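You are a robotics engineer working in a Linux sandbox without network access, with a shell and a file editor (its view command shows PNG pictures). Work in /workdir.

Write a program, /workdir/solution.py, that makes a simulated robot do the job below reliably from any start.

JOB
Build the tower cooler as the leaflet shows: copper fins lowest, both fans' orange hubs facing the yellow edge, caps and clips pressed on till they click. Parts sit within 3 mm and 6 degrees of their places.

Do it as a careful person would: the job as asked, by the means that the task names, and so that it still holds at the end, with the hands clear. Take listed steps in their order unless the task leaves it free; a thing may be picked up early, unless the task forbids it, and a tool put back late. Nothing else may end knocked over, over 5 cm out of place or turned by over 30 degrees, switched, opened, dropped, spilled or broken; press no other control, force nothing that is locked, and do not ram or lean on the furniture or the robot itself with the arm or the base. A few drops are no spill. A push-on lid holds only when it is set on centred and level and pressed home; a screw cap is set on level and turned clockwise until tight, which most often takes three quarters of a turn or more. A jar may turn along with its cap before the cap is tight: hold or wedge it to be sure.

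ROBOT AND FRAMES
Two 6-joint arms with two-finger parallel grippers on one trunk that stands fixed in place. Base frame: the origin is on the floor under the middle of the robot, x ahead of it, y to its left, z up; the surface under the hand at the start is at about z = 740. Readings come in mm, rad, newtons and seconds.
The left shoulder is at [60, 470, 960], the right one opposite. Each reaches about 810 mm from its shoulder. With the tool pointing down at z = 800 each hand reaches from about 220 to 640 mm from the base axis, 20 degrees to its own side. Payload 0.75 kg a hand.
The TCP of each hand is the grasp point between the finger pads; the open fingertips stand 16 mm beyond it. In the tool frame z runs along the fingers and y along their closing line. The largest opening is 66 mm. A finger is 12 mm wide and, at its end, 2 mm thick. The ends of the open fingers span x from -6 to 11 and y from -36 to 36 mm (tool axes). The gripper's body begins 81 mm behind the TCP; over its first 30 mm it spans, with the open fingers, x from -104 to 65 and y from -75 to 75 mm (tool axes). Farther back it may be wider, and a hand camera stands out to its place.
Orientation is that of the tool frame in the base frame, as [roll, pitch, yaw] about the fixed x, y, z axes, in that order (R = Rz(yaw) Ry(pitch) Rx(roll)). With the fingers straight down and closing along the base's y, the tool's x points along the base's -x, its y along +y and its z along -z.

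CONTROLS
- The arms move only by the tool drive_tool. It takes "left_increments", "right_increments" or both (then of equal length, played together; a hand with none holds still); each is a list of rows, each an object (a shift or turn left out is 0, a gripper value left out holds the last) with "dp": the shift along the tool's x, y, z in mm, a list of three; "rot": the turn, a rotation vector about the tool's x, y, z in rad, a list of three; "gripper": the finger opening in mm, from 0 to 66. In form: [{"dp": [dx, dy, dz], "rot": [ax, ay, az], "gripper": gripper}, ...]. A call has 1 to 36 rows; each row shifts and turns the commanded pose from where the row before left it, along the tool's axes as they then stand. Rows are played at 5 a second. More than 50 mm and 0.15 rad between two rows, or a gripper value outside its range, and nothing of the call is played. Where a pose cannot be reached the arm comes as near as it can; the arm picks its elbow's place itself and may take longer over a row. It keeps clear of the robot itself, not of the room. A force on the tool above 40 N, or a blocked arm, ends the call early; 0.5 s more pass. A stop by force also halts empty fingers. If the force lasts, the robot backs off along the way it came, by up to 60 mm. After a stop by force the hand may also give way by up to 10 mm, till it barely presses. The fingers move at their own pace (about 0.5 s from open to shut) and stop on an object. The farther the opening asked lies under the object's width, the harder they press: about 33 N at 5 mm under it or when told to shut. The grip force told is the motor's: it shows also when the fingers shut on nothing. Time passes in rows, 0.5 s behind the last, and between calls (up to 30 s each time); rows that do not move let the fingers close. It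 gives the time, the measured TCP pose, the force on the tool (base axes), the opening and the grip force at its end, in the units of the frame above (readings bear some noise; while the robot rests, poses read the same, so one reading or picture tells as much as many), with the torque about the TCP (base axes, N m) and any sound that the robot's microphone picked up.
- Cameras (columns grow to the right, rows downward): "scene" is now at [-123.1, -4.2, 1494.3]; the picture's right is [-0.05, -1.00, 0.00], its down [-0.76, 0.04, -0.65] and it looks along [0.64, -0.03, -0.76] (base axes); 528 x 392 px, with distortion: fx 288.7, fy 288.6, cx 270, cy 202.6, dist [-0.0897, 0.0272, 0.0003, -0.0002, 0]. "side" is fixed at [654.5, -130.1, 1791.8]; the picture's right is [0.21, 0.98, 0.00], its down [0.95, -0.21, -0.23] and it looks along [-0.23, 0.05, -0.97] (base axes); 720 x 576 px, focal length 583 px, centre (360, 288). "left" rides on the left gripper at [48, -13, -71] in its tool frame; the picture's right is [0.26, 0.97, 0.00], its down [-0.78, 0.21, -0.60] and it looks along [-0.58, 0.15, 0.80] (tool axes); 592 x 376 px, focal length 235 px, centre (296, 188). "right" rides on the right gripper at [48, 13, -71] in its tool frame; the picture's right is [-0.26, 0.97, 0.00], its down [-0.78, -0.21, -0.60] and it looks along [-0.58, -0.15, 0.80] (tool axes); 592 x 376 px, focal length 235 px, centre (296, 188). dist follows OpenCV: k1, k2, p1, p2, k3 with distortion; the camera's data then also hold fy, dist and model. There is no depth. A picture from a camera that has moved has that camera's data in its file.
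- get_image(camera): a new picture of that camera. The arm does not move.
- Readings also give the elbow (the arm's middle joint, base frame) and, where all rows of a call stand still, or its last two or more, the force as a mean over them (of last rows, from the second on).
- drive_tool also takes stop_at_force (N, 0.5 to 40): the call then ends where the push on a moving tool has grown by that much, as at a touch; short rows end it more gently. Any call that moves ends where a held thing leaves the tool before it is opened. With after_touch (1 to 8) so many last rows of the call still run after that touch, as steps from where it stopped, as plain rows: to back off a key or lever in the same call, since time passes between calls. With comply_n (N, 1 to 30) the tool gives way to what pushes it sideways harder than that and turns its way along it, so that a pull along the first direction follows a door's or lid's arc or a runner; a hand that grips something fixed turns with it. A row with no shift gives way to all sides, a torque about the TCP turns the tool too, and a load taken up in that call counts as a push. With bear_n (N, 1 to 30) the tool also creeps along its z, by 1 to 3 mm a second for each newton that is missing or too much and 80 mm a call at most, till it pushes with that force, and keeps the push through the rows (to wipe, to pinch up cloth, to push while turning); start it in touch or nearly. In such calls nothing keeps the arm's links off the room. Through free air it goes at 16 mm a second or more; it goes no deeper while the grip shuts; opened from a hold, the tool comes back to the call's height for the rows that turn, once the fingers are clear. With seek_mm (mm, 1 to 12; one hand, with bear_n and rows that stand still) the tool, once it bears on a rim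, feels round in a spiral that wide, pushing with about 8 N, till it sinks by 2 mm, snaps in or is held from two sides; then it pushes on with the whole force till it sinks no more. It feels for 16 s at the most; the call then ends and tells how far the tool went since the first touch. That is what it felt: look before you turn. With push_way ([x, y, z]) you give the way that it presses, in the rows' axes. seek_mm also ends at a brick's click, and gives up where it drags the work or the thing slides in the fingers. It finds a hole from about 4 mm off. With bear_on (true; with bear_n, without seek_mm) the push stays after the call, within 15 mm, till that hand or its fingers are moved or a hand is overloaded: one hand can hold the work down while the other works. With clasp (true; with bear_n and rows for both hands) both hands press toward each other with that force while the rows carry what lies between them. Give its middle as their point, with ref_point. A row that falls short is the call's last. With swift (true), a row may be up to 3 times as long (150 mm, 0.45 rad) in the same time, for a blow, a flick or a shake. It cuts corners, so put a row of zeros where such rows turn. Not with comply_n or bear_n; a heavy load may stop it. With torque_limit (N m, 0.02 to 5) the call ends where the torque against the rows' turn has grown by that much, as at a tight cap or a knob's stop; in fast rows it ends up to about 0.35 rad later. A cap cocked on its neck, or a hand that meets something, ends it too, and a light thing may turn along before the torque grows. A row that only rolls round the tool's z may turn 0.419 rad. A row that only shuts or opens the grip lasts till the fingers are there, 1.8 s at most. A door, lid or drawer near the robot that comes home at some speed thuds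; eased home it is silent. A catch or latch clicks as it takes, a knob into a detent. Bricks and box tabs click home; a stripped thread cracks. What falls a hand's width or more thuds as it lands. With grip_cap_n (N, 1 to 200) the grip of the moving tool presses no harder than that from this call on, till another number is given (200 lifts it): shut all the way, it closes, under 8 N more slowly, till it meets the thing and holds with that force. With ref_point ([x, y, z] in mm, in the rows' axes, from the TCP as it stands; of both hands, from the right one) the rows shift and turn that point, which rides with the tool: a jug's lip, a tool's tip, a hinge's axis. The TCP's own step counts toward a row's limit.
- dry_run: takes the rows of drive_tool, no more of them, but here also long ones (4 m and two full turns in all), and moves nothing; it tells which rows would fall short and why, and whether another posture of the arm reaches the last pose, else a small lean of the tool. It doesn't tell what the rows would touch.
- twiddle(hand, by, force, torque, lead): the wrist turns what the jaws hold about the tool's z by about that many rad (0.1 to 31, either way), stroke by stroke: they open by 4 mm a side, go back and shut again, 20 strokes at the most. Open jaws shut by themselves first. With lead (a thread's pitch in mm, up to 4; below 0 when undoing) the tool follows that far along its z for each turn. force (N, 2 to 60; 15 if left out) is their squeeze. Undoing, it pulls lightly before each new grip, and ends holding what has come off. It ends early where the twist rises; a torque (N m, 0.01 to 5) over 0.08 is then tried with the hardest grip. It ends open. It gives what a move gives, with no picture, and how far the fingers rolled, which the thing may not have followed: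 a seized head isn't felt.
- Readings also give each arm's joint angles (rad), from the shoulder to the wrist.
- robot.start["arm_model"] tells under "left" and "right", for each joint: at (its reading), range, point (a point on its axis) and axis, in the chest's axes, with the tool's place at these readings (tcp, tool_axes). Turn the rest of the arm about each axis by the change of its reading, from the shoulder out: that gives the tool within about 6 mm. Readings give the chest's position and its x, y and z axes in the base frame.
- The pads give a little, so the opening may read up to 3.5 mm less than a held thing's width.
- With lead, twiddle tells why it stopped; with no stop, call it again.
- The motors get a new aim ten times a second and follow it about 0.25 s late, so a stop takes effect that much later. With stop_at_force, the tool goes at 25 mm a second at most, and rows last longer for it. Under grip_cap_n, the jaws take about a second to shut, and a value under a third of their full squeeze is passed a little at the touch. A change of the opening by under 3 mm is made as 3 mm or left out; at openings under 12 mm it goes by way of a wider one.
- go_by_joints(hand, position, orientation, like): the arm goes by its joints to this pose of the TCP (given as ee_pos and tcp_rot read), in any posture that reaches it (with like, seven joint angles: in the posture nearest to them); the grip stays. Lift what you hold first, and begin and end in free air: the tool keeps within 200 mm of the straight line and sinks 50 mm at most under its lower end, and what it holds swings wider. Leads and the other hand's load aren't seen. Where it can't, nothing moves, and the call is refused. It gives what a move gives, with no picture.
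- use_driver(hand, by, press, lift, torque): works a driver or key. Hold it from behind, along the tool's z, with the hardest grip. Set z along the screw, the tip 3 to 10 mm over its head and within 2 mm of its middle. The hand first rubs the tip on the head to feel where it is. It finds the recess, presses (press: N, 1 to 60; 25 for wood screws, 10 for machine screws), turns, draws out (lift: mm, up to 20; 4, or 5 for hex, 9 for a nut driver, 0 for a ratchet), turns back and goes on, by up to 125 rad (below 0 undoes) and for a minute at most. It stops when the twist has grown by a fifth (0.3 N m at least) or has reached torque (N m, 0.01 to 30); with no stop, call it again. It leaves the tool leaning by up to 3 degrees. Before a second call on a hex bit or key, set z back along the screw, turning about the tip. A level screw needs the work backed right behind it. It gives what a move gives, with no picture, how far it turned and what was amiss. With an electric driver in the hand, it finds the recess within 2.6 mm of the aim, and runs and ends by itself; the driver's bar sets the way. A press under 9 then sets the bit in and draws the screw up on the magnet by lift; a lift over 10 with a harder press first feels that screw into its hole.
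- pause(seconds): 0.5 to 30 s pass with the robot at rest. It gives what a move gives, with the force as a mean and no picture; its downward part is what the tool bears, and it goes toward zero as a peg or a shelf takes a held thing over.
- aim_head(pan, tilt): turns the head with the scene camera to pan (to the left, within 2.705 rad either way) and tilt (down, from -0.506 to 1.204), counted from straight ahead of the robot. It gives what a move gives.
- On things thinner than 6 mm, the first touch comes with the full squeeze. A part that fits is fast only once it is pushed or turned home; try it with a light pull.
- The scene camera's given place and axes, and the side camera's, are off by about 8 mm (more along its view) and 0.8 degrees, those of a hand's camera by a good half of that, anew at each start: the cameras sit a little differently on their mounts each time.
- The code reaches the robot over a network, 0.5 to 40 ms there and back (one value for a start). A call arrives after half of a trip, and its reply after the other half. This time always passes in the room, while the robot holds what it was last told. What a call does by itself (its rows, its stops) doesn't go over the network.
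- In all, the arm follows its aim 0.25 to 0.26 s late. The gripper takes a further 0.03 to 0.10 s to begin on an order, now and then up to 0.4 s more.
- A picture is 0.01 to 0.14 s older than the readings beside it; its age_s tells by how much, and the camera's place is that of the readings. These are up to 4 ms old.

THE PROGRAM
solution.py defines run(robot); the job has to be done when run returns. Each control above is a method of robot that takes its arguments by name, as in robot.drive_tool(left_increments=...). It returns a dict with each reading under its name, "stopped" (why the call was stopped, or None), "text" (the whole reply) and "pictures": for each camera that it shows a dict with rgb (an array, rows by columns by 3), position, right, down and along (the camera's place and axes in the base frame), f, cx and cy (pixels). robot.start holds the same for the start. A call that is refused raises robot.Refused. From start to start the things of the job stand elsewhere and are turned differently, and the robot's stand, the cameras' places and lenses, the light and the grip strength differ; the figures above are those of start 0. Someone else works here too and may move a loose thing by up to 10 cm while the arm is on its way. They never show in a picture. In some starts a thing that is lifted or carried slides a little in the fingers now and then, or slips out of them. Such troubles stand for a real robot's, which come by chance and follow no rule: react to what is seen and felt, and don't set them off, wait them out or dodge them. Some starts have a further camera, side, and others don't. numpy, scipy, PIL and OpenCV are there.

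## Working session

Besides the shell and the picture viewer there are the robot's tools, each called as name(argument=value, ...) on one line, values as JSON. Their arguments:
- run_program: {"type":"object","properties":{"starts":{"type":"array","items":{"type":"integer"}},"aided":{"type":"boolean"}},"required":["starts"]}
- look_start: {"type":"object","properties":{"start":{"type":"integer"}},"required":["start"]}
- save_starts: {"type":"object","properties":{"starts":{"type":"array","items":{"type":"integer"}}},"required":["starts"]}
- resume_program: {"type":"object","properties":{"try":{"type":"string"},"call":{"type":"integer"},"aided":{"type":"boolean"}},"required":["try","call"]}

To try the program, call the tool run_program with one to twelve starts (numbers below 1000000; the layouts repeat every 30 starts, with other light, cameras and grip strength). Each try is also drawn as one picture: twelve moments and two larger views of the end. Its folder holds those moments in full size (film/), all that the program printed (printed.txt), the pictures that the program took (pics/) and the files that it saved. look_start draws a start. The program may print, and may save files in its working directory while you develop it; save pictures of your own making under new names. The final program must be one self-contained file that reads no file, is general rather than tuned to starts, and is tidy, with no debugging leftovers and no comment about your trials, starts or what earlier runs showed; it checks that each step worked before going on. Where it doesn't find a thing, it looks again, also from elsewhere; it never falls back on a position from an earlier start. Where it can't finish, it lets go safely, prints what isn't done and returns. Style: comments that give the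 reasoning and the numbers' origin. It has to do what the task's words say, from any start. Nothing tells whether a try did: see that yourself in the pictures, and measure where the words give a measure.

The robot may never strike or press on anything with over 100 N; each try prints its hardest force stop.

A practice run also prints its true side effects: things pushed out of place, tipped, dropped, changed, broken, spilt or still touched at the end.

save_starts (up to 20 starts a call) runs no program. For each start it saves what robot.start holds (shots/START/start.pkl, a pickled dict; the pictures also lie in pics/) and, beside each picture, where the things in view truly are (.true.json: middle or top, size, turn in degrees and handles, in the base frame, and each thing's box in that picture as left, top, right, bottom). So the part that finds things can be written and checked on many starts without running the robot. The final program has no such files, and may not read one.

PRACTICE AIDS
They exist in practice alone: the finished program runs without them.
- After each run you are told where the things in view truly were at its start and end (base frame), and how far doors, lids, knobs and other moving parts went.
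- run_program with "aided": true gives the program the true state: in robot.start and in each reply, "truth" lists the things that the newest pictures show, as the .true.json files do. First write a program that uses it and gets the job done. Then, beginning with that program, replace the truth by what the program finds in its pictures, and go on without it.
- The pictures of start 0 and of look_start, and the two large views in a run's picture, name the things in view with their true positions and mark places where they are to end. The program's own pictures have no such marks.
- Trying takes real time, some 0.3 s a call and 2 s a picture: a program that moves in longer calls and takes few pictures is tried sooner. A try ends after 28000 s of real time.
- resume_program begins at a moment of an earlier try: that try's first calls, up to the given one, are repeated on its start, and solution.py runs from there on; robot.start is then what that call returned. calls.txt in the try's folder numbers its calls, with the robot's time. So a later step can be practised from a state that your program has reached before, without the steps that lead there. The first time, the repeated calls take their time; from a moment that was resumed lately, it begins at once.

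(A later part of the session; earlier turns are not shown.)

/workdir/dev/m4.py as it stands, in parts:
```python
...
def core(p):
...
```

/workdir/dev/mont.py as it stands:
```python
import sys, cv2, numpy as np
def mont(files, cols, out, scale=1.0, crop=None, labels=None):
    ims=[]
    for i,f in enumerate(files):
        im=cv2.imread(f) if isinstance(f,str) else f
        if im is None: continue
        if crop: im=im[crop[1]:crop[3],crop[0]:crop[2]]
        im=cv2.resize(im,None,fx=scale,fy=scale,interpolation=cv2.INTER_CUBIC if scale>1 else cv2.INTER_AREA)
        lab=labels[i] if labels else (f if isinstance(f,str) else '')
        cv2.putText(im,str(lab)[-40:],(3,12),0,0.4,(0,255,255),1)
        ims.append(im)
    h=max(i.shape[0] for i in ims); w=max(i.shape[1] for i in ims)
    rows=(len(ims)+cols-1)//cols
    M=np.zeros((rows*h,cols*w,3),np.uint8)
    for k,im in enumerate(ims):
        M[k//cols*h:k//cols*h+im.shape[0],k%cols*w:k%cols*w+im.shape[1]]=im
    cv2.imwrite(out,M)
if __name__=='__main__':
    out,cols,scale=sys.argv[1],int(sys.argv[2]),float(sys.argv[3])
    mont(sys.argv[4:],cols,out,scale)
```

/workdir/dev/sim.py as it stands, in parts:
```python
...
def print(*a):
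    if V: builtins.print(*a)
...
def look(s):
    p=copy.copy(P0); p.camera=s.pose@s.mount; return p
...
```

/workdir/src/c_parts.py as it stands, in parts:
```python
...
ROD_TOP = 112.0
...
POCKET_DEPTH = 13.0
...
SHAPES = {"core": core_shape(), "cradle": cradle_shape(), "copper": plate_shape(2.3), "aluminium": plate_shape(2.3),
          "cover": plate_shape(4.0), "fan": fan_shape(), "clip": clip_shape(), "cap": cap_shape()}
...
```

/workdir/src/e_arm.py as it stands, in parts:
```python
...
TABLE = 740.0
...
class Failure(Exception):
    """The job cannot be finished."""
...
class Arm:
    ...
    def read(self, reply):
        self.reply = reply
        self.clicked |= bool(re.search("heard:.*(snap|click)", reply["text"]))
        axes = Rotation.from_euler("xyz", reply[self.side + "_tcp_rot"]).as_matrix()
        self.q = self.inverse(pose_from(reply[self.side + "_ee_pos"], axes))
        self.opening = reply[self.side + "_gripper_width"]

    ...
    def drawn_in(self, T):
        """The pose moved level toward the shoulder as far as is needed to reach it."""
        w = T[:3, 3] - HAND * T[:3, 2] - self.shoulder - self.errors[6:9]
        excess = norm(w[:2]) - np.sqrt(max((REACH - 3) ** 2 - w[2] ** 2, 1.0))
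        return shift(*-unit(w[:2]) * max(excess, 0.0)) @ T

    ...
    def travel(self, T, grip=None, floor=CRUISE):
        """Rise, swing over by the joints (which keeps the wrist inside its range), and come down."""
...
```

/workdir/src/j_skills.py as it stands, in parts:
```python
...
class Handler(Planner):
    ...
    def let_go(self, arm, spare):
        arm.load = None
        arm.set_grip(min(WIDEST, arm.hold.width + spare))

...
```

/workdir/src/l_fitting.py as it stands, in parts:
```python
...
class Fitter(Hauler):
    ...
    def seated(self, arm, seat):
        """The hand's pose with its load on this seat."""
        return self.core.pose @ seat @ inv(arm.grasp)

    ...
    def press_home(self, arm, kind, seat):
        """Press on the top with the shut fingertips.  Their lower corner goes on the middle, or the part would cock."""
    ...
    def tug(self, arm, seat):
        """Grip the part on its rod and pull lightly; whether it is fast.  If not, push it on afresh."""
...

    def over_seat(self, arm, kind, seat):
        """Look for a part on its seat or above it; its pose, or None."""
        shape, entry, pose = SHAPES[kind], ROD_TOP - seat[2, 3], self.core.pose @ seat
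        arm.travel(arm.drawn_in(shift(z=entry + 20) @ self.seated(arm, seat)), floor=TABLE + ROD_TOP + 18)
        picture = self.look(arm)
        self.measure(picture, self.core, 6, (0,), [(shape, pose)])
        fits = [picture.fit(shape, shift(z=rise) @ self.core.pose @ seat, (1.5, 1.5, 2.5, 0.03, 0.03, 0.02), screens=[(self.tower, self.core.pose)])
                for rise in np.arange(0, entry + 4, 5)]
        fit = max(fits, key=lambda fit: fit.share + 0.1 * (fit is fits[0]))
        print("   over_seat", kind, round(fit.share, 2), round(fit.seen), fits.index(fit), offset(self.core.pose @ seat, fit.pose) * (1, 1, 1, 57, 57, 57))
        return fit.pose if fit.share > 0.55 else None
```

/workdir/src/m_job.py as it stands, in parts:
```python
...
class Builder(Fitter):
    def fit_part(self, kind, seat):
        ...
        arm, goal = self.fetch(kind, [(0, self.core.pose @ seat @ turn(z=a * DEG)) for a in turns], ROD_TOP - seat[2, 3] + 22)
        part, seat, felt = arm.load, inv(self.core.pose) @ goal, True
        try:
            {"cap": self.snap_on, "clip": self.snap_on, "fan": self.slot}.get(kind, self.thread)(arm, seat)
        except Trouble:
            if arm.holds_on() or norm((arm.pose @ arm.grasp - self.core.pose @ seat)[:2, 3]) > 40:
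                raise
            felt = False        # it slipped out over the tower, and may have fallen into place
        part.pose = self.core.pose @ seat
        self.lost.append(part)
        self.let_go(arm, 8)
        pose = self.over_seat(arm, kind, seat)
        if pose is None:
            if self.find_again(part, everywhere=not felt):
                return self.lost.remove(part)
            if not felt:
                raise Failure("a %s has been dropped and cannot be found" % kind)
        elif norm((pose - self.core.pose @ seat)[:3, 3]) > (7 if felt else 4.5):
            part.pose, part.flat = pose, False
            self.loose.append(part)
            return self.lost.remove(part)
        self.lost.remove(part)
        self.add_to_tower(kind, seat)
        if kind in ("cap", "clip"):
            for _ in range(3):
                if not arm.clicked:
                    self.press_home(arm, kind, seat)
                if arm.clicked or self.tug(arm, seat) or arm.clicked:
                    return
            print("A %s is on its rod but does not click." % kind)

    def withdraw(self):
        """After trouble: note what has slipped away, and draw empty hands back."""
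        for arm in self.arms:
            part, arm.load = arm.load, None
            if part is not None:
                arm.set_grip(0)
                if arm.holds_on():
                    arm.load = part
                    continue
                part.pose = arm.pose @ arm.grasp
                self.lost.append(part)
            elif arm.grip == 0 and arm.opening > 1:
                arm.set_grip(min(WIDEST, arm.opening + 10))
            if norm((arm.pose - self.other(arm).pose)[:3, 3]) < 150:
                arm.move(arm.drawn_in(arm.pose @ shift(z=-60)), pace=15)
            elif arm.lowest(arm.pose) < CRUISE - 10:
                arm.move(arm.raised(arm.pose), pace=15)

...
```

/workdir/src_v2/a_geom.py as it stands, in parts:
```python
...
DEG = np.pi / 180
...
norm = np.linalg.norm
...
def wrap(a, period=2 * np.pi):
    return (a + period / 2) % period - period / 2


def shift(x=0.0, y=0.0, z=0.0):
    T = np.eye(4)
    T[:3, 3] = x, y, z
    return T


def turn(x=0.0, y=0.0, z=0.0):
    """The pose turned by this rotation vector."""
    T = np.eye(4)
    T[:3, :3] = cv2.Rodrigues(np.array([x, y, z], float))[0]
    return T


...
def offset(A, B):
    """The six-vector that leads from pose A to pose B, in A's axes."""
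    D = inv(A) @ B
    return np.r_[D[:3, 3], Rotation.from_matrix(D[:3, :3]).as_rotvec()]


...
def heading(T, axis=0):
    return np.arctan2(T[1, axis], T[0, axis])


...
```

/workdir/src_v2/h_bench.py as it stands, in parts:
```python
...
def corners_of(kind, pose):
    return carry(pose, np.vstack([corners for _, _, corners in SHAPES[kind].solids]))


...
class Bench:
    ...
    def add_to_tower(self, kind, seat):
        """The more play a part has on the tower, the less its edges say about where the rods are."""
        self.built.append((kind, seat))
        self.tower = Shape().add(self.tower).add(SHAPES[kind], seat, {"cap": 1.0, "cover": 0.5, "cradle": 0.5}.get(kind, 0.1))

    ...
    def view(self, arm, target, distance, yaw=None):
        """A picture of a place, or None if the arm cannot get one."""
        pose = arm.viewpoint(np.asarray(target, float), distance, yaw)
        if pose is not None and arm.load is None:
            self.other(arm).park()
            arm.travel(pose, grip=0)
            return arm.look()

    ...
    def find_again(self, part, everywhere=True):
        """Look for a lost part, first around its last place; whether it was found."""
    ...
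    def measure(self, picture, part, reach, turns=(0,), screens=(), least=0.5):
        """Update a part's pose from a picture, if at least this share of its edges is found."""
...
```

```bash
cd /workdir && cat src/h_bench.py src/j_skills.py
```

```text
# Views that cover the bench: (x, y, the way the camera looks).  The second set looks from other
# sides, for what the first one missed.
VIEWS = [{"right": [(300, -110, 0.2), (420, -110, 0.2), (540, -110, 0.2), (670, -110, 0.2), (670, -380, 0.2), (540, -380, 0.2),
                    (420, -380, 0.2), (300, -380, 0.2), (400, -270, 1.7), (450, -80, 1.7), (520, -380, -1.2)],
          "left": [(300, 170, -0.2), (420, 170, -0.2), (540, 170, -0.2), (620, 60, -0.2), (400, 20, -1.8), (430, 250, 1.0)]},
         {"right": [(x, y, yaw) for y, yaw in ((-480, -1.0), (-330, 1.2), (-180, -0.6), (-30, 1.2)) for x in (290, 430, 570, 690)],
          "left": [(x, y, yaw) for y, yaw in ((300, -1.2), (120, 0.6)) for x in (300, 450, 600)]}]
CELL = BENCH[1, 0] - BENCH[0, 0]
GRID = len(set(BENCH[:, 1])), len(set(BENCH[:, 0]))
NOWHERE = np.zeros(GRID, bool)


def cells(points):
    """Row and column of the bench's grid under each point."""
    index = np.clip(np.rint((points[..., 1::-1] - BENCH[0, 1::-1]) / CELL), 0, np.subtract(GRID, 1)).astype(int)
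    return index[..., 0], index[..., 1]


def corners_of(kind, pose):
    return carry(pose, np.vstack([corners for _, _, corners in SHAPES[kind].solids]))


def footprint(kind, pose, margin=0.0):
    """The grid cells under a part."""
    mask = np.zeros(GRID, np.uint8)
    cv2.fillConvexPoly(mask, cv2.convexHull(np.array(cells(corners_of(kind, pose))[::-1], np.int32).T.copy()), 1)
    return cv2.dilate(mask, cv2.getStructuringElement(cv2.MORPH_ELLIPSE, (2 * round(margin / CELL) + 1,) * 2)) > 0


def middle(part):
    corners = corners_of(part.kind, part.pose)
    return (corners.min(0) + corners.max(0)) / 2


def believed(stays):
    """The best attested stays of each kind.  Larger parts go first, and what would stand
    inside one of them is some detail of it."""
    chosen = []
    for kind, count in COUNTS.items():
        taken = np.zeros(GRID, bool)
        for part in chosen:
            if part.kind != "cover" or kind == "fan":
                taken |= footprint(part.kind, part.pose, 20 if kind == "fan" and part.kind in ("copper", "aluminium") else 0)
        candidates = [s for s in stays if s.kind == kind and (kind == "clip" or not taken[cells(middle(s))])]
        chosen += sorted(candidates, key=lambda s: -s.evidence)[:count]
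    return chosen


class Bench:
    """The parts that are still loose, the tower, and where the mat is bare."""

    def __init__(self, robot):
        self.arms = [Arm(robot, "left"), Arm(robot, "right")]
        self.loose = []
        self.lost = []                  # parts that are not where they were
        self.core = None
        self.sited = False              # whether the core stands where it is to be built on
        self.built = []                 # (kind, pose on the core) of what has been put on
        self.tower = SHAPES["core"]
        self.mat = np.zeros(GRID, bool)

    def other(self, arm):
        return self.arms[arm is self.arms[0]]

    def shape_of(self, part):
        return self.tower if part is self.core else SHAPES[part.kind]

    def standing(self, but=None):
        return [part for part in self.loose + [self.core] if part not in (None, but)]

    def add_to_tower(self, kind, seat):
        """The more play a part has on the tower, the less its edges say about where the rods are."""
        self.built.append((kind, seat))
        self.tower = Shape().add(self.tower).add(SHAPES[kind], seat, {"cap": 1.0, "cover": 0.5, "cradle": 0.5}.get(kind, 0.1))

    def take_away(self, part):
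        """What lay with bare mat all round it leaves bare mat."""
        self.loose.remove(part)
        under = footprint(part.kind, part.pose, 12 if part.kind == "fan" else 8)
        around = footprint(part.kind, part.pose, 20) & ~under
        for other in self.standing():
            around &= ~footprint(other.kind, other.pose, 8)
        if around.any() and self.mat[around].mean() > 0.85:
            self.mat |= under

    def lose(self, part):
        """Note that a part has to be looked for; returns the trouble to be raised."""
        if part in self.loose:
            self.take_away(part)
        self.lost.append(part)
        return Trouble("the %s is not where it was" % part.kind)

    def note_mat(self, picture):
        pixels = picture.project(BENCH + TABLE * UP)
        bare = cv2.erode(colours(picture)["mat"].astype(np.uint8), np.ones((2, 2), np.uint8))
        self.mat |= (picture.shows(pixels) & (picture.at(bare, pixels) > 0)).reshape(GRID)

    def look(self, arm):
        picture = arm.look()
        self.note_mat(picture)
        return picture

    def view(self, arm, target, distance, yaw=None):
        """A picture of a place, or None if the arm cannot get one."""
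        pose = arm.viewpoint(np.asarray(target, float), distance, yaw)
        if pose is not None and arm.load is None:
            self.other(arm).park()
            arm.travel(pose, grip=0)
            return arm.look()

    def nearest_arm(self, place):
        return min(self.arms, key=lambda arm: (arm.load is not None, norm(place - arm.shoulder)))

    def closer_views(self, part, k):
        """Two views from either side of a part; the larger k, the more from the side."""
        place = middle(part)
        return [(self.nearest_arm(place), place + side * 50 * part.pose[:3, 1], 260, side * (0.4 + 0.5 * k)) for side in (-1, 1)]

    def wide_views(self, views):
        return [(arm, (x, y, TABLE), 370, yaw) for arm in self.arms[::-1] for x, y, yaw in views[arm.side]]

    # ---- finding everything
    def survey(self):
        """Look over the whole bench, and again closely at whatever stays doubtful."""
        pictures, sightings = [], []

        def take(views):
            for picture in filter(None, (self.view(*view) for view in views)):
                pictures.append(picture)
                sightings.extend(Sighting(picture, kind, fit) for kind, fit in parts_in(picture) + caps_in(picture))
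            return believed(reconciled(self.arms, sightings))

        for views in VIEWS:
            parts = take(self.wide_views(views))
            for k in range(3):
                closer = [view for part in parts if part.doubtful for view in self.closer_views(part, k)]
                parts = take(closer) if closer else parts
            if len(parts) == sum(COUNTS.values()) and not any(part.doubtful for part in parts):
                break
        for picture in pictures:
            picture.camera = picture.arm.pose_at(picture.q) @ picture.arm.mount
            self.note_mat(picture)
        for part in parts:
            print("   survey", part.kind, part.pose[:3, 3], round(lean(part.pose) / DEG), round(part.evidence, 2), round(part.hub, 2))
            part.settle()
            if part.kind == "cap" and any(p.kind == "cover" and footprint(p.kind, p.pose)[cells(middle(part))] for p in parts):
                part.pose = level(part.pose, TABLE + PLATE)
        # What has not been seen is searched for one by one, beginning in the middle of the bench.
        self.lost = [Stay(kind, shift(450, -100, TABLE)) for kind in COUNTS for _ in range(COUNTS[kind] - sum(p.kind == kind for p in parts))]
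        self.core = next(part for part in parts + self.lost if part.kind == "core")
        self.loose = [part for part in parts if part is not self.core]

    # ---- finding one part again
    def strays(self, picture, part):
        """Sightings of this part's kind that no known part accounts for."""
        kind, others = part.kind, self.standing(part)

        def unknown(fit):
            place = corners_of(kind, fit.pose).mean(0)
            return not any(norm(corners_of(kind, p.pose).mean(0) - place) < 14 if p.kind == kind else
                           self.shape_of(p).depth(carry(inv(p.pose), place[None]))[0] > 0 for p in others)

        if kind == "cap":       # a sighting does not tell its height, so the known caps are blanked out
            for pose in [p.pose for p in others if p.kind == kind] + [self.core.pose @ seat for k, seat in self.built if k == kind]:
                picture.blind |= picture.outline(SHAPES[kind], pose, 2)
            fits = [fit for _, fit in caps_in(picture)]
        else:
            fits = ([fit for _, fit in parts_in(picture, [kind]) if unknown(fit)]
                    or [fit for _, fit in parts_in(picture, [kind], True) if unknown(fit)])
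        return [Sighting(picture, kind, fit) for fit in fits]

    def examine(self, part, sighting):
        """Whether further views bear out this sighting of a lost part; if so it gets its new pose."""
        stay = Stay(part.kind, sighting.pose, [sighting])
        stay.flat = False
        for k in range(3):
            for picture in filter(None, (self.view(*view) for view in self.closer_views(stay, k))):
                misses = [(norm(picture.project(s.pose[:3, 3]) - picture.project(stay.pose[:3, 3])), s) for s in self.strays(picture, part)]
                stay.sightings += [s for miss, s in sorted(misses, key=lambda item: item[0])[:1] if miss < 25]
                adjust([], [stay])
            print("   examine", part.kind, stay.pose[:3, 3], round(lean(stay.pose) / DEG), len(stay.sightings), round(stay.evidence, 2))
            if len(stay.sightings) <= k + 1:
                return False
            if not stay.doubtful:
                break
        stay.settle()
        part.pose, part.height, part.flat, part.failed = stay.pose, stay.height, stay.flat, []
        return True

    def find_again(self, part, everywhere=True):
        """Look for a lost part, first around its last place; whether it was found."""
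        last, tried = part.pose[:3, 3] * (1, 1, 0) + TABLE * UP, []
        views = [(self.nearest_arm(last), last, 340, yaw) for yaw in (None, 1.0, -1.0)]
        views += [view for more in VIEWS if everywhere for view in self.wide_views(more)]
        for picture in filter(None, (self.view(*view) for view in views)):
            self.note_mat(picture)
            if part is self.core and self.built:        # its colours are covered up by now
                if self.measure(picture, part, 110, range(-40, 41, 10), least=0.6):
                    return True
                continue
            for sighting in self.strays(picture, part):
                if sum(norm(sighting.pose[:2, 3] - place) < 20 for place in tried) < 2:
                    tried.append(sighting.pose[:2, 3])
                    if self.examine(part, sighting):
                        self.loose += [part] * (part is not self.core)
                        return True
        return False

    # ---- finding one part exactly
    def measure(self, picture, part, reach, turns=(0,), screens=(), least=0.5):
        """Update a part's pose from a picture, if at least this share of its edges is found."""
        screens = list(screens) + [(self.shape_of(p), p.pose) for p in self.standing(part) if norm(p.pose[:3, 3] - part.pose[:3, 3]) < 160]
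        if part.kind == "cap":
            fit = cap_near(picture, part.pose, reach)
        else:
            start, spread = ((level(part.pose, part.height), (10, 10, 1.5, 0.004, 0.004, 0.1)) if part.flat else
                             (part.pose, (4, 6, 6, 0.06, 0.04, 0.08)))
            fit = picture.find(self.shape_of(part), [turned(start, a * DEG) for a in turns], reach, spread, screens)
        print("   measure", part.kind, round(fit.share, 2), round(fit.seen), offset(part.pose, fit.pose) * (1, 1, 1, 57, 57, 57),
              "" if part.kind == "cap" else painted(picture, PAINT[part.kind], fit.pose)[:, 0])
        if fit.share > least:
            part.pose = fit.pose
        return fit.share > least


# ======================================================================================
# Handling: taking a part, setting it down, and getting it into a hand that can put it on.
# ======================================================================================
class Handler(Planner):
    def regard_load(self, arm):
        """Measure how the part sits in the fingers.  They centre it and square it up along their closing
        line, but it may have slid between them or swung about that line; that is believed only on good evidence."""
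        kind, picture, tool = arm.load.kind, self.look(arm), arm.pose
        R, lever = arm.grasp[:3, :3], arm.grasp[:3, 3] - TIP
        at_tips = np.block([[R, np.cross(np.eye(3), lever) @ R], [np.zeros((3, 3)), R]])
        slip = offset(shift(*TIP), arm.grasp @ inv(arm.held) @ shift(*TIP)) * (1, 0, 1, 0, 1, 0)

        def fitted(more, spread, reaches):
            start = tool @ shift(*TIP) @ step(slip + more) @ shift(*-TIP) @ arm.held
            return picture.fit(SHAPES[kind], start, at_tips.T @ np.diag(np.array(spread) ** -2.0) @ at_tips, reaches)

        fit = fitted(0, (1.5, 0.4, 0.7, 0.01, 0.015, 0.02), (4, 2.5, 1.5))
        print("   load", kind, round(fit.share, 2), round(fit.seen), offset(arm.grasp, inv(tool) @ fit.pose) * (1, 1, 1, 57, 57, 57))
        least = fit.share + 0.1
        for x, z, swing in lattice((0, -5, 5), (0, 4, -4), (0, -7, 7, -15, 15, -26, 26)):
            if least > 0.97:
                break
            other = fitted((x, 0, z, 0, swing * DEG, 0), (3, 0.4, 1.5, 0.01, 0.06, 0.02), (7, 4, 2.5, 1.5))
            merit = other.share - (abs(x) + abs(z)) / 200 - abs(swing) / 400
            if merit > least and other.seen > 0.6 * fit.seen:
                fit, least = other, merit
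                print("   LOAD", kind, round(fit.share, 2), round(fit.seen), offset(arm.grasp, inv(tool) @ fit.pose) * (1, 1, 1, 57, 57, 57))
        if fit.share < 0.4:
            raise Trouble("the %s sits oddly in the fingers" % kind)
        arm.grasp, arm.picture = inv(tool) @ fit.pose, picture
        return picture

    def reach_for(self, arm, part, grip, above=20):
        """Look, come nearer and look again, go down and shut the fingers.  Returns the part's pose in the tool frame."""
        planned, place = part.pose, middle(part)
        self.other(arm).park()
        arm.travel(arm.drawn_in(shift(z=above - 20) @ part.pose @ grip.tool @ shift(15, 0, -70)), grip=grip.opening)
        if not self.measure(self.look(arm), part, 14, (-8, 0, 8)):
            raise self.lose(part)
        if part.kind == "cap":      # from this far, its place is sure but not how it lies
            part.pose = shift(*middle(part) - place) @ planned
        arm.move(arm.drawn_in(shift(z=above) @ part.pose @ grip.tool))
        if not self.measure(self.look(arm), part, 5):
            raise self.lose(part)
        if part.kind == "cap" and part.pose[:3, 2] @ planned[:3, 2] < 0.97:
            raise Trouble("the cap lies otherwise than it seemed")
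        T = part.pose @ grip.tool
        part.failed.append(grip.tool)
        for height in (above - 8, 4):
            arm.move(arm.drawn_in(shift(z=height) @ T), pace=10)
        arm.move(T, pace=10, free=False)
        if (arm.pose - T)[2, 3] > 1.5:
            arm.move(shift(z=-1) @ T, pace=10, free=False)
        if (arm.pose - T)[2, 3] > 3.5:
            raise Trouble("the fingers met something beside the %s" % part.kind)
        miss = offset(T, arm.pose)
        arm.set_grip(0)
        print("   pick", part.kind, arm.side, "pitch %.0f skew %.0f" % (grip.pitch / DEG, grip.skew / DEG), "miss", miss[:3], "width", arm.opening, grip.hold.width, arm.reply[arm.side + "_grasp_force"])
        # The pads give, so the opening reads up to 3.5 mm less than the width.
        if not max(grip.hold.width - 4, 0.8) < arm.opening < grip.hold.width + 2:
            if part.kind == "cap" and arm.opening < 1:      # it stands lower than it seemed
                part.pose = shift(z=TABLE + 6 - middle(part)[2]) @ part.pose
            arm.set_grip(grip.opening)
            raise Trouble("the fingers missed the %s" % part.kind)
        part.failed.pop()
        return shift(-miss[0], 0, -miss[2]) @ grip.held

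    def pick(self, arm, part, grip):
        arm.grasp = self.reach_for(arm, part, grip)
        arm.load, arm.hold, arm.held = part, grip.hold, grip.held
        self.take_away(part)
        arm.move(arm.drawn_in(shift(z=25) @ arm.pose), pace=8)
        self.regard_load(arm)

    def let_go(self, arm, spare):
        arm.load = None
        arm.set_grip(min(WIDEST, arm.hold.width + spare))

    def put(self, arm, goal):
        """Set the load down on the mat and see that it lies there."""
        part = arm.load
        self.other(arm).park()
        arm.travel(shift(z=22) @ goal @ inv(arm.grasp))
        self.regard_load(arm)
        T = goal @ inv(arm.grasp)
        arm.move(shift(z=6) @ T, pace=10)
        arm.move(shift(z=-2) @ T, pace=5, free=False)
        miss = (arm.pose @ arm.grasp - goal)[:3, 3]
        print("   put miss", miss)
        if miss[2] > 4:
            self.mat &= ~footprint(part.kind, goal, 12)
            raise Trouble("something lies where the %s was to go" % part.kind)
        part.pose, part.height, part.flat, part.failed = shift(*miss[:2]) @ goal, TABLE, part.kind not in ("cap", "clip"), []
        if part.kind == "cap":
            part.pose = cap_at((*middle(part)[:2], TABLE + 6), tilt_of(goal), heading(goal, 1) - np.pi / 2)
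        self.loose.append(part)
        self.let_go(arm, 12)
        arm.move(shift(z=22) @ T, pace=12)
        if not self.measure(self.look(arm), part, 8, (-6, 0, 6)):
            raise self.lose(part)

    def clear(self, way, reserved=NOWHERE, depth=0):
        """Set aside one of the things that hinder this way; whether there was any."""
        hindrances = self.lying_on(way.part) + way.blockers
        if hindrances:
            self.set_aside(hindrances[0], reserved | footprint(way.part.kind, way.part.pose, 30), depth + 1)
        return bool(hindrances)

    def move_part(self, part, find_goals, pitches=ANY_PITCH, reserved=NOWHERE, depth=0):
        """Take a part to the best of the places that find_goals() lists; whether there was a way."""
        for _ in range(5 if depth < 4 else 0):
            way = self.plan(part, find_goals(), 25, pitches)
            if way is None:
                break
            if not self.clear(way, reserved, depth):
                self.pick(way.arm, part, way.grip)
                self.put(way.arm, way.goal)
                return True
        return False

    def set_aside(self, part, reserved, depth=0):
        """Move a part to a free place outside the reserved cells."""
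        rest = on_mat(part.kind, tilt_of(part.pose))
        if not any(self.move_part(part, lambda: self.handy_spots(part, rest, reserved, arm), ANY_PITCH, reserved, depth) for arm in self.arms[::-1]):
            raise Trouble("no way to set the %s aside" % part.kind)

    def relay(self, part, finals):
        """Set a part down where one of these (cost, arm, grip) can take it."""
        finals = sorted((final for final in finals if final[0] < np.inf), key=lambda final: final[0])[:12]
        if not finals or not self.move_part(part, lambda: self.relay_spots(part, finals)):
            raise Trouble("no way to bring the %s within reach" % part.kind)

    def turn_cap(self, cap):
        """Give a cap a quarter turn toward upright: take it with the hand leaning one way, and set it
        down with the hand leaning the other way.  It rocks the last 10 degrees by itself."""
        rest = shift(z=1) @ on_mat("cap", tilt_of(cap.pose) - 80)
        if not self.move_part(cap, lambda: self.handy_spots(cap, rest), STEEP):
            self.relay(cap, [(cost, self.arms[1], grip) for cost, grip in grips(cap, STEEP[:1], False)])

    def fetch(self, kind, goals, rise):
        """Take a part of this kind in a grip with which it can go to one of the goals: (arm, goal)."""
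        for _ in range(10):
            parts = sorted((part for part in self.loose if part.kind == kind), key=lambda part: norm(part.pose[:3, 3] - self.core.pose[:3, 3]))
            upright = [part for part in parts if tilt_of(part.pose) == 0]
            ways = [way for way in (self.plan(part, goals, rise, GENTLE, True) for part in upright) if way]
            if ways:
                way = min(ways, key=lambda way: way.cost + 80 * len(self.lying_on(way.part)))
                if not self.clear(way):
                    self.pick(way.arm, way.part, way.grip)
                    return way.arm, way.goal
            elif upright:
                self.relay(upright[0], [(cost + self.best_goal(arm, grip.held, grip.hold.width, goals, rise)[0], arm, grip)
                                        for cost, grip in grips(upright[0], GENTLE, True) if not grip.skew for arm in self.arms])
            elif kind == "cap":
                self.turn_cap(parts[0])
            else:
                taken = self.fetch_lying_clip(parts, goals, rise)
                if taken:
                    return taken
        raise Trouble("no way to take the %s" % kind)

    # ---- turning a clip upright between the two hands
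    def fetch_lying_clip(self, clips, goals, rise):
        """Returns (arm, goal), or None after a step that only prepares the way."""
        def last_leg(taker):
            options = [(abs(pitch) + self.best_goal(taker, grip.held, OVER_BAR.width, goals, rise)[0], grip)
                       for pitch in GENTLE for grip in (Grip(OVER_BAR, flip, pitch * DEG) for flip in (0, np.pi))]
            return sorted((option for option in options if option[0] < np.inf), key=lambda option: option[0])[:3]

        onward = {giver: last_leg(self.other(giver)) for giver in self.arms}
        givers = [giver for giver in self.arms if onward[giver]]
        ways = [Way(cost + onward[giver][0][0] + 80 * len(self.lying_on(clip)), clip, giver, grip, None, blockers)
                for giver in givers for clip in clips for cost, grip, blockers in self.picks(giver, clip, GENTLE, True)]
        for way in sorted(ways, key=lambda way: way.cost)[:8]:
            _, pose, grip = self.meeting(way.arm, way.grip.held, onward[way.arm])
            if pose is not None:
                if self.clear(way):
                    return None
                self.pick(way.arm, way.part, way.grip)
                self.hand_over(way.arm, pose, grip)
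                taker = self.other(way.arm)
                return taker, self.best_goal(taker, grip.held, OVER_BAR.width, goals, rise)[1]
        return self.relay(clips[0], [(cost + onward[giver][0][0], giver, grip) for giver in givers
                                     for cost, grip in grips(clips[0], GENTLE[:1], True) if not grip.skew])

    def meeting(self, giver, held, options):
        """Where the other hand can take the clip over with one of these (cost, grip): (cost, the clip's pose, grip)."""
        taker, best = self.other(giver), (np.inf, None, None)
        giving = carry(inv(held), hand_points(22))
        for cost, grip in options:
            if cKDTree(giving).query(carry(grip.tool, hand_points(grip.opening)))[0].min() < 9:
                continue
            # The giver's fingers should not stand between the taker's camera and the socket.
            cost += 10 * (carry(grip.held @ inv(held), TIP)[0] > 0)
            for yaw, roll, _ in lattice(np.arange(0, 360, 20), (35, 45, 55), 0):
                axes = turn(z=yaw * DEG) @ turn(y=roll * DEG)
                # Each hand keeps to its own side.
                if (axes @ (inv(held) - grip.tool))[1, 2] * np.sign(giver.shoulder[1]) < -1.1:
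                    for place in lattice((330, 380, 430), (-80, 0, 80), TABLE + 210):
                        pose = shift(*place) @ axes
                        T, U = pose @ inv(held), pose @ grip.tool
                        if giver.reaches(T, 25) and taker.reaches(U, 25):
                            total = cost + posture_cost(giver, T) + posture_cost(taker, U) + abs(roll - 45) / 5 + abs(place[1]) / 40
                            best = min(best, (total, pose, grip), key=lambda item: item[0])
        return best

    def hand_over(self, giver, pose, grip):
        """One hand holds the clip out, turned by half a right angle, and the other takes it from
        the side that is to be its top."""
        taker, clip = self.other(giver), giver.load
        print("   meeting", giver.side, pose[:3, 3], heading(pose) / DEG, lean(pose) / DEG)
        giver.travel(pose @ inv(giver.grasp))
        self.regard_load(giver)
        pose = giver.pose @ giver.grasp
        taker.travel(pose @ grip.tool @ shift(z=-70), grip=grip.opening)
        for back in (35, 12):
            taker.move(pose @ grip.tool @ shift(z=-back), pace=15)
            fit = taker.look().fit(SHAPES["clip"], pose, (3, 3, 3, 0.03, 0.03, 0.03), (10, 6, 4, 2.5, 1.5), [(finger_shape(giver.opening), giver.pose)])
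            print("   sees", round(fit.share, 2), round(fit.seen), offset(pose, fit.pose) * (1, 1, 1, 57, 57, 57))
            if fit.share > 0.45:
                pose = fit.pose
        T = pose @ grip.tool
        for back in (7, 3, 0):
            taker.move(T @ shift(z=-back), pace=8)
        miss = offset(T, taker.pose)
        taker.set_grip(0)
        print("   took", miss * (1, 1, 1, 57, 57, 57), taker.opening)
        if not -4 < taker.opening - grip.hold.width < 2:
            taker.set_grip(grip.opening)
            raise Trouble("the handover missed")
        taker.load, taker.hold, taker.held, taker.grasp = clip, grip.hold, grip.held, shift(-miss[0], 0, -miss[2]) @ grip.held
        self.let_go(giver, 12)
        giver.move(giver.pose @ shift(z=-60), pace=15)
        giver.park()
        self.regard_load(taker)
```

```bash
cd /workdir && cat src/d_picture.py | cut -c1-220; cat dev/rl.py dev/cl.py | cut -c1-200
```

```text
# ======================================================================================
# Pictures: a shape's pose is found by laying its edges on the picture's edges.
# ======================================================================================
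class Fit:
    """A pose, how well the picture pins it down (information matrix, in its own axes), the
    share of its visible edges that were found, and how much edge was visible."""

    def __init__(self, pose, info, share, seen):
        self.pose, self.info, self.share, self.seen = pose, info, share, seen


class Picture:
    """A hand camera's picture.  Poses go in and out in the frame in which `camera` is given."""

    def __init__(self, data, camera):
        self.rgb = np.asarray(data["rgb"])
        self.focal = float(data["f"])
        self.centre = np.array([data["cx"], data["cy"]], float) - 0.5
        self.size = np.array(self.rgb.shape[1::-1])
        self.camera = camera
        self.image = cv2.GaussianBlur(self.rgb.astype(np.float32), (0, 0), 0.6)
        self.blind = np.zeros(self.rgb.shape[:2], np.uint8)
        self.slopes = [cv2.Sobel(self.image, -1, *d) / 8 for d in ((1, 0), (0, 1))]
        # Most of a picture is plain, so the median slope measures the grain.
        self.faint = max(4.0, 3.5 * float(np.median(norm(self.slopes[0][::3, ::3], axis=2))))
        self.edge_maps = None
        self.arm = self.q = None    # who took it, and at which joint readings

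    @property
    def eye(self):
        return self.camera[:3, 3]

    def project(self, points):
        X = (np.asarray(points, float) - self.eye) @ self.camera[:3, :3]
        return X[..., :2] / np.maximum(X[..., 2:], 1.0) * self.focal + self.centre

    def on_plane(self, pixels, z):
        """Where the rays through these pixels meet the level z."""
        p = (np.asarray(pixels, float) - self.centre) / self.focal
        rays = np.concatenate([p, np.ones_like(p[..., :1])], -1) @ self.camera[:3, :3].T
        return self.eye + rays * (z - self.eye[2]) / np.minimum(rays[..., 2:], -1e-3)

    def at(self, layer, pixels):
        p = np.clip(np.rint(pixels), 0, self.size - 1).astype(int)
        return layer[p[..., 1], p[..., 0]]

    def shows(self, pixels):
        return ((pixels > 2) & (pixels < self.size - 3)).all(-1) & (self.at(self.blind, pixels) == 0)

    def outline(self, shape, pose, grow=0):
        """A mask of where a shape appears."""
        mask = np.zeros_like(self.blind)
        for _, _, corners in shape.solids:
            X = carry(pose, corners)
            X = X[(X - self.eye) @ self.camera[:3, 2] > 2]
            if len(X) > 2:
                hull = cv2.convexHull(np.rint(np.clip(self.project(X), -2e4, 2e4)).astype(np.int32))
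                cv2.fillConvexPoly(mask, hull, 1)
        return cv2.dilate(mask, np.ones((2 * grow + 1,) * 2, np.uint8))

    def edges_of(self, shape, pose, screens=(), whole=False):
        """The shape's edge points that face the camera and aren't behind a screen (shape, pose);
        unless whole, only those in the clear part of the picture."""
        e = shape.seen_from(carry(inv(pose), self.eye))
        if not whole:
            e = e[self.shows(self.project(carry(pose, e[:, :3])))]
        for other, other_pose in screens:
            back = inv(other_pose)
            e = e[~other.hides(carry(back, self.eye), carry(back @ pose, e[:, :3]), 0.6)]
        return e

    def linearise(self, e, pose):
        """Pixels, normals, and the pixels' motion along the normals per motion of the pose."""
        T = inv(self.camera) @ pose
        X = carry(T, e[:, :3])
        X[:, 2] = np.maximum(X[:, 2], 1.0)
        pixels = self.project(carry(pose, e[:, :3]))
        along = unit(self.project(carry(pose, e[:, :3] + 0.1 * e[:, 3:6])) - pixels)
        normals = np.c_[along[:, 1], -along[:, 0]]
        g = self.focal / X[:, 2:] * np.c_[normals, -(normals * X[:, :2]).sum(1) / X[:, 2]] @ T[:3, :3]
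        return pixels, normals, np.c_[g, np.cross(e[:, :3], g)]

    def edges_near(self, pixels, normals, reach):
        """Offsets and merits of the three strongest colour steps along each normal."""
        s = np.arange(-reach - 1, reach + 1.01, 0.5)
        line = pixels[:, None] + normals[:, None] * s[:, None]
        beside = np.c_[-normals[:, 1], normals[:, 0]][:, None]
        profile = sum(cv2.remap(self.image, (line + a * beside).astype(np.float32), None, cv2.INTER_LINEAR,
                                borderMode=cv2.BORDER_REPLICATE) for a in (-1.2, 0, 1.2)) / 3
        slope = norm(profile[:, 2:] - profile[:, :-2], axis=2)
        a, b, c = slope[:, :-2], slope[:, 1:-1], slope[:, 2:]
        peaks = np.where((b > a) & (b >= c), b, 0)
        places = s[2:-2] + np.clip(0.25 * (a - c) / np.minimum(a - 2 * b + c, -1e-6), -0.25, 0.25)
        best = np.argsort(-peaks, 1)[:, :3]
        peaks = np.take_along_axis(peaks, best, 1)
        merit = peaks ** 3 / (peaks ** 3 + self.faint ** 3) * np.sqrt(peaks / (peaks[:, :1] + 1e-6))
        return np.take_along_axis(places, best, 1), merit

    def fit(self, shape, pose, spread, reaches=(4, 2.5, 1.5), screens=(), expected=None):
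        """Refine a pose.  `spread` is how far it may lie from `expected` (six deviations or an
        information matrix).  Each edge point is drawn to the steps near it, ever more choosily."""
        prior = np.diag(np.asarray(spread, float) ** -2) if np.ndim(spread) == 1 else spread
        expected = pose if expected is None else expected
        for reach in reaches:
            e = self.edges_of(shape, pose, screens)
            if len(e) < 8:
                return Fit(pose, np.zeros((6, 6)), 0.0, 0.0)
            pixels, normals, J = self.linearise(e, pose)
            places, merit = self.edges_near(pixels, normals, reach)
            x, x0 = np.zeros(6), offset(expected, pose)
            for width in np.geomspace(0.6 * reach, 0.3 * reach, 6):
                pull = merit * np.exp(-0.5 * ((places - (J @ x)[:, None]) / width) ** 2)
                total = pull.sum(1)
                # Neighbouring points err alike, so each counts as if it were off by twice the width.
                weight = e[:, 13] * total / (total + 0.2) / (2 * width) ** 2
                info = J.T @ (J * weight[:, None])
                x = np.linalg.solve(info + prior, J.T @ (weight * (pull * places).sum(1) / (total + 1e-9)) - prior @ x0)
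            pose = pose @ step(x)
        found = (merit * np.exp(-0.5 * ((places - (J @ x)[:, None]) / 0.8) ** 2)).max(1)
        return Fit(pose, info, float(found @ e[:, 13] / e[:, 13].sum()), float(e[:, 13].sum()))

    def maps(self):
        """For eight directions: how clearly an edge with that normal passes near each pixel."""
        if self.edge_maps is None:
            gx, gy = self.slopes
            xx, xy, yy = (gx * gx).sum(2), (gx * gy).sum(2), (gy * gy).sum(2)
            self.edge_maps = []
            for a in np.arange(8) * np.pi / 8:
                energy = np.cos(a) ** 2 * xx + np.sin(2 * a) * xy + np.sin(a) ** 2 * yy
                clear = energy / (energy + (1.3 * self.faint) ** 2) * (energy / (xx + yy + 1e-3)) ** 3
                clear = cv2.dilate(clear.astype(np.float32), np.ones((2, 2), np.uint8), anchor=(0, 0))
                self.edge_maps.append(cv2.GaussianBlur(clear, (0, 0), 0.9))
            self.edge_maps = np.array(self.edge_maps)
        return self.edge_maps

    def search(self, shape, poses, reach, screens=(), keep=3):
        """Slide each of the poses level, up to `reach` either way; the best few, best first."""
        maps, found = self.maps(), []
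        for pose in poses:
            e = self.edges_of(shape, pose, screens, whole=True)
            if len(e) < 8:
                continue
            e = e[::len(e) // 140 + 1]
            _, normals, _ = self.linearise(e, pose)
            way = np.rint(np.arctan2(normals[:, 1], normals[:, 0]) * 8 / np.pi).astype(int) % 8
            pitch = 1.6 * norm(pose[:3, 3] - self.eye) / self.focal
            ticks = np.arange(-int(reach / pitch), int(reach / pitch) + 1) * pitch
            slides = np.stack(np.meshgrid(ticks, ticks, [0.0]), -1).reshape(-1, 3)
            pixels = self.project(carry(pose, e[:, :3]) + slides[:, None])
            p = np.clip(np.rint(pixels - 0.5), 0, self.size - 1).astype(int)
            # A point out of sight neither proves nor disproves the pose.
            scores = np.where(self.shows(pixels), maps[way, p[..., 1], p[..., 0]], 0.25) @ e[:, 13] / e[:, 13].sum()
            for _ in range(2):
                i = scores.argmax()
                found.append((scores[i], shift(*slides[i]) @ pose))
                scores[norm(slides - slides[i], axis=1) < 2.5 * pitch] = -1
        found.sort(key=lambda item: -item[0])
        return [pose for _, pose in found[:keep]]

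    def find(self, shape, poses, reach, spread, screens=(), keep=3):
        """Search, refine the best few, and take the one that shows most edge."""
        fits = [self.fit(shape, pose, spread, screens=screens) for pose in self.search(shape, poses, reach, screens, keep)]
        return max(fits, key=lambda f: f.share * f.seen ** 0.3, default=Fit(poses[0], np.zeros((6, 6)), 0.0, 0.0))


def camera_mount(data, opening, nominal):
    """The camera's true pose in the tool frame, from where the dark fingers appear.  The mount
    is off by about 4.5 mm and 0.45 degrees, which is much for a grasp."""
    picture, fingers = Picture(data, nominal), finger_shape(opening)

    def outline_at(pose):
        eye = carry(inv(pose), picture.eye)
        e = picture.edges_of(fingers, pose)
        sides = [((eye - e[:, :3]) * e[:, k:k + 3]).sum(1) > 0 for k in (6, 9)]
        return e[sides[0] != sides[1]]

    pose = np.eye(4)
    bright = cv2.GaussianBlur(np.log(picture.image.sum(2) + 30), (0, 0), 1.5)
    for reach, pitch in ((15, 1.5), (3, 0.6)):
        e = outline_at(pose)
        _, normals, J = picture.linearise(e, pose)
        outward = 2 * pitch * normals * np.sign((J[:, :3] * (e[:, 6:9] + e[:, 9:12])).sum(1))[:, None]
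        ticks = np.arange(-reach, reach + 0.01, pitch)
        slides = np.stack(np.meshgrid(ticks, ticks, ticks), -1).reshape(-1, 3)
        pixels = picture.project(carry(pose, e[:, :3]) + slides[:, None])
        contrast = np.clip(picture.at(bright, pixels + outward) - picture.at(bright, pixels - outward), -0.5, 0.7)
        pose = shift(*slides[contrast.mean(1).argmax()]) @ pose
    rim = Shape()
    rim.edges = outline_at(pose)
    fit = picture.fit(rim, pose, (5, 5, 5, 0.006, 0.006, 0.006), expected=np.eye(4))
    return inv(fit.pose) @ nominal, fit.share


import pickle,glob,sys,cv2,numpy as np
sys.path.insert(0,'/workdir/dev')
from mont import mont
def rdir(n,st=None):
    L=sorted(glob.glob('/workdir/runs/%03d_start%s'%(n,'*' if st is None else st))); return L[0]
def rlog(n,st=None):
    L=pickle.load(open(rdir(n,st)+'/log.pkl','rb'))
    for e in L:
        for p in e['out'].get('pictures',{}).values(): p['rgb']=cv2.imdecode(np.frombuffer(p['rgb'],np.uint8),1)
    return L
def rpics(L): return [(e['n'],e['kw']['camera'],e['out']['pictures'][e['kw']['camera']]) for e in L if e['name']=='get_image']
def bgr(p): return np.ascontiguousarray(p['rgb'][:,:,::-1])
import sys; sys.path.insert(0,'/workdir/dev')
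from rl import *
n,st,a=int(sys.argv[1]),int(sys.argv[2]),int(sys.argv[3]); b=int(sys.argv[4]) if len(sys.argv)>4 else 10**6
L=rlog(n,st); ims=[]; lab=[]
if a<0: a+=L[-1]['n']
for e in L:
    if not a<=e['n']<=b: continue
    o=e['out']
    if e['name']=='get_image': ims.append(bgr(o['pictures'][e['kw']['camera']])); lab.append(e['n']); print(e['n'],'pic',e['kw']['camera']); continue
    for h in('left','right'):
        if h+'_increments' in e['kw']:
            R=e['kw'][h+'_increments']; snd=[l for l in o['text'].split('\n') if 'sound' in l.lower() or 'heard' in l.lower() or 'click' in l.lower()]
            print(e['n'],h[0],len(R),'d',np.sum([r.get('dp',[0,0,0]) for r in R],0).round(1),'pos',o[h+'_ee_pos'],'F',o[h+'_force'],'w',o[h+'_gripper_width'],o[h+'_grasp_force'],{k:v for k,v in e['kw'
if ims: mont(ims[-9:],3,'/workdir/v/cl.png',labels=lab[-9:])
```

```bash
cd /workdir && python - <<'EOF'
import re
s=open('src/l_fitting.py').read()
i=s.index('    def over_seat(self')
s=s[:i]+'''    def views_of_seat(self, arm, kind, seat):
        """Pictures of a seat: from where the hand has let go, and then from the sides.  Only its face shows how a fan stands."""
        pose = self.core.pose @ seat
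        arm.travel(arm.drawn_in(shift(z=ROD_TOP - seat[2, 3] + 20) @ self.seated(arm, seat)), floor=TABLE + ROD_TOP + 18)
        if kind != "fan":
            yield self.look(arm)
        inward = heading(self.core.pose, 1) + np.pi * (seat[1, 3] > 0)
        for aside in (0, 0.7, -0.7):
            looker = min(self.arms, key=lambda arm: abs(wrap(inward + aside - np.arctan2(*(pose[:2, 3] - arm.shoulder[:2])[::-1]))))
            yield self.view(looker, corners_of(kind, pose).mean(0), 190, inward + aside)

    def over_seat(self, arm, kind, seat):
        """Look for a part on its seat, above it, or (a fan) with one end on the pocket's wall; its pose, or None."""
        places = [shift(z=rise) for rise in np.arange(0, POCKET_DEPTH + 4 if kind == "fan" else ROD_TOP - seat[2, 3] + 4, 5)]
        if kind == "fan":
            places += [shift(end * x, 0, 7) @ turn(y=-end * swing * DEG) for end in (-1, 1) for x, swing in ((3, 6), (5, 11), (12, 11), (22, 13))]
        for picture in filter(None, self.views_of_seat(arm, kind, seat)):
            self.measure(picture, self.core, 8, (0,), [(SHAPES[kind], self.core.pose @ seat)])
            home = self.core.pose @ seat
            fits = [picture.fit(SHAPES[kind], home @ place, (2, 1.5, 2.5, 0.03, 0.03, 0.02), screens=[(self.tower, self.core.pose)]) for place in places]
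            fit = max(fits, key=lambda fit: fit.share + 0.1 * (fit is fits[0]))
            print("   over_seat", kind, round(fit.share, 2), round(fit.seen), fits.index(fit), offset(home, fit.pose) * (1, 1, 1, 57, 57, 57))
            if fit.share > 0.55 and (fit.pose - home)[2, 3] > -5:       # lower down it would be the layer below
                return fit.pose
        return None
'''
open('src/l_fitting.py','w').write(s)
s=open('src/m_job.py').read()
old=s[s.index('        part.pose = self.core.pose @ seat\n'):s.index('    def withdraw')]
new='''        part.pose = self.core.pose @ seat
        self.lost.append(part)
        self.let_go(arm, 8)
        pose = part.pose if kind in ("cap", "clip") and arm.clicked else self.over_seat(arm, kind, seat)
        if pose is None:
            if self.find_again(part, everywhere=not felt):
                return self.lost.remove(part)
            if not felt:
                raise Failure("a %s has been dropped and cannot be found" % kind)
        elif norm((pose - self.core.pose @ seat)[:3, 3]) > (4.5 if kind == "fan" or not felt else 7):
            part.pose, part.flat = pose, False
            self.loose.append(part)
            return self.lost.remove(part)
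        self.lost.remove(part)
        self.add_to_tower(kind, seat)
        if kind in ("cap", "clip"):
            for _ in range(3):
                if not arm.clicked:
                    self.press_home(arm, kind, seat)
                if arm.clicked or self.tug(arm, seat) or arm.clicked:
                    return
            print("A %s is on its rod but does not click." % kind)

'''
s=s.replace(old,new)
open('src/m_job.py','w').write(s)
EOF
grep -n "def press_home" -A 10 src/l_fitting.py | cut -c1-200; cat dev/sim.py | head -60 | cut -c1-200
```

```text
139:    def press_home(self, arm, kind, seat):
140-        """Press on the top with the shut fingertips.  Their lower corner goes on the middle, or the part would cock."""
141-        pose, T = self.core.pose @ seat, self.seated(arm, seat)
142-        corner = min(carry(T, [TIP + (x, 0, 0.057 * x) for x in (-4.5, 4.5)]), key=lambda point: point[2])
143-        T = shift(*np.r_[pose[:2, 3], corners_of(kind, pose)[:, 2].max()] - corner) @ T
144-        arm.move(shift(z=22) @ T, grip=0)
145-        self.hover(arm, T, 3)
146-        arm.move(T, pace=4, free=False)
147-        self.push(arm, T, (6, 10, 14, 18, 22, 26, 30))
148-        arm.move(shift(z=22) @ T)
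149-
"""planning-only dry run of the job from saved survey states"""
import sys,os,glob,time,pickle,traceback
os.chdir('/tmp')
for f in sorted(glob.glob('/workdir/src/[a-y]_*.py'))+['/workdir/exp/logger.py']: exec(compile(open(f).read(),f,'exec'))
sys.path.insert(0,'/workdir/dev'); from lay import layout
V='-v' in sys.argv; LOG=[]
def print(*a):
    if V: builtins.print(*a)
W=[0]
def follow(s,path,grip=None,free=True):
    s.q=path[-1]
    if grip is not None: s.opening=s.grip=grip
def set_grip(s,o): s.grip=o; s.opening=o or (s.hold.width if s.load else W[0])
BL=dict(rgb=np.zeros((376,592,3),np.uint8),f=235,cx=296,cy=188); P0=Picture(BL,np.eye(4))
def look(s):
    p=copy.copy(P0); p.camera=s.pose@s.mount; return p
Arm.follow,Arm.set_grip,Arm.look=follow,set_grip,look
Bench.look=lambda s,a:a.look(); Bench.measure=lambda s,*a,**k:True
def rl(s,a): a.picture=a.look(); return a.picture
Handler.regard_load=rl; Fitter.vantage=lambda s,a,T,p:T
rf=Handler.reach_for
def reach_for(s,arm,part,grip,above=20):
    arm.reply={arm.side+'_grasp_force':0}; W[0]=grip.hold.width; LOG.append('%s%s%s%s'%(arm.side[0].upper(),part.kind[:3],'%+d'%round(grip.pitch/DEG) if grip.pitch else '','s%d'%round(grip.skew/DEG) i
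Handler.reach_for=reach_for
pt=Handler.put
def put(s,*a): LOG[-1]+='_'; pt(s,*a)
Handler.put=put
ho=Handler.hand_over
def hand_over(s,*a): W[0]=10; LOG[-1]+='>'; ho(s,*a)
Handler.hand_over=hand_over
def haul(s,arm,grip,place):
    s.reach_for(arm,s.core,grip,97); s.mat|=footprint('core',s.core.pose,12); LOG[-1]+='w%d:%d'%(grip.hold.width,norm((place-s.core.pose[:3,3])[:2])); s.core.pose=shift(*(place-s.core.pose[:3,3])[:2])
Hauler.haul=haul
def push(s,arm,*a): arm.clicked=True
Fitter.push=push; Fitter.over_seat=lambda s,a,k,seat:s.core.pose@seat
def first_state(st):
    for d in sorted(glob.glob('/workdir/runs/*_start%d'%st))[::-1]:
        n=int(d.split('/')[-1][:3]); fs=sorted(int(f.split('_')[-1][:-4]) for f in glob.glob(d+'/state_*.pkl'))
        if fs and n>=13 and not pickle.load(open(d+'/state_%d.pkl'%fs[0],'rb'))['built']: return n,fs[0]
for st in [int(a) for a in sys.argv[1:] if a[0]!='-']:
    if not first_state(st): continue
    n,k=first_state(st); b=load_state(None,n,st,k); b.sited=False; LOG.clear(); t=time.process_time()
    for p in b.loose:
        if p.kind=='cap':
            tr=min((t for t in layout(st%30) if t['name']=='pipe cap'),key=lambda t:norm(np.array(t['centre'][:2])-p.pose[:2,3]))
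            p.pose[2,3]=max(740,tr['foot_top_z'][0])
            if tr['tilt']>80: p.pose=cap_at((*p.pose[:2,3],TABLE+6),90,float(os.environ.get('CY',0))*DEG)
    b.recover=lambda: (_ for _ in ()).throw(Failure('trouble'))
    def pr(*a):
        if V or str(a[0]).startswith(('Once','no grip')): builtins.print('   ',*a)
    print=pr
    try:
        for k,(kind,seat) in enumerate(STEPS): b.do_step(k,kind,seat)
    except Failure as e: LOG.append('FAIL %s'%e)
    except Exception: builtins.print(traceback.format_exc()[-500:]); break
    builtins.print(st,'%.0fs'%(time.process_time()-t),b.core.pose[:2,3].round(),' '.join(LOG))
```

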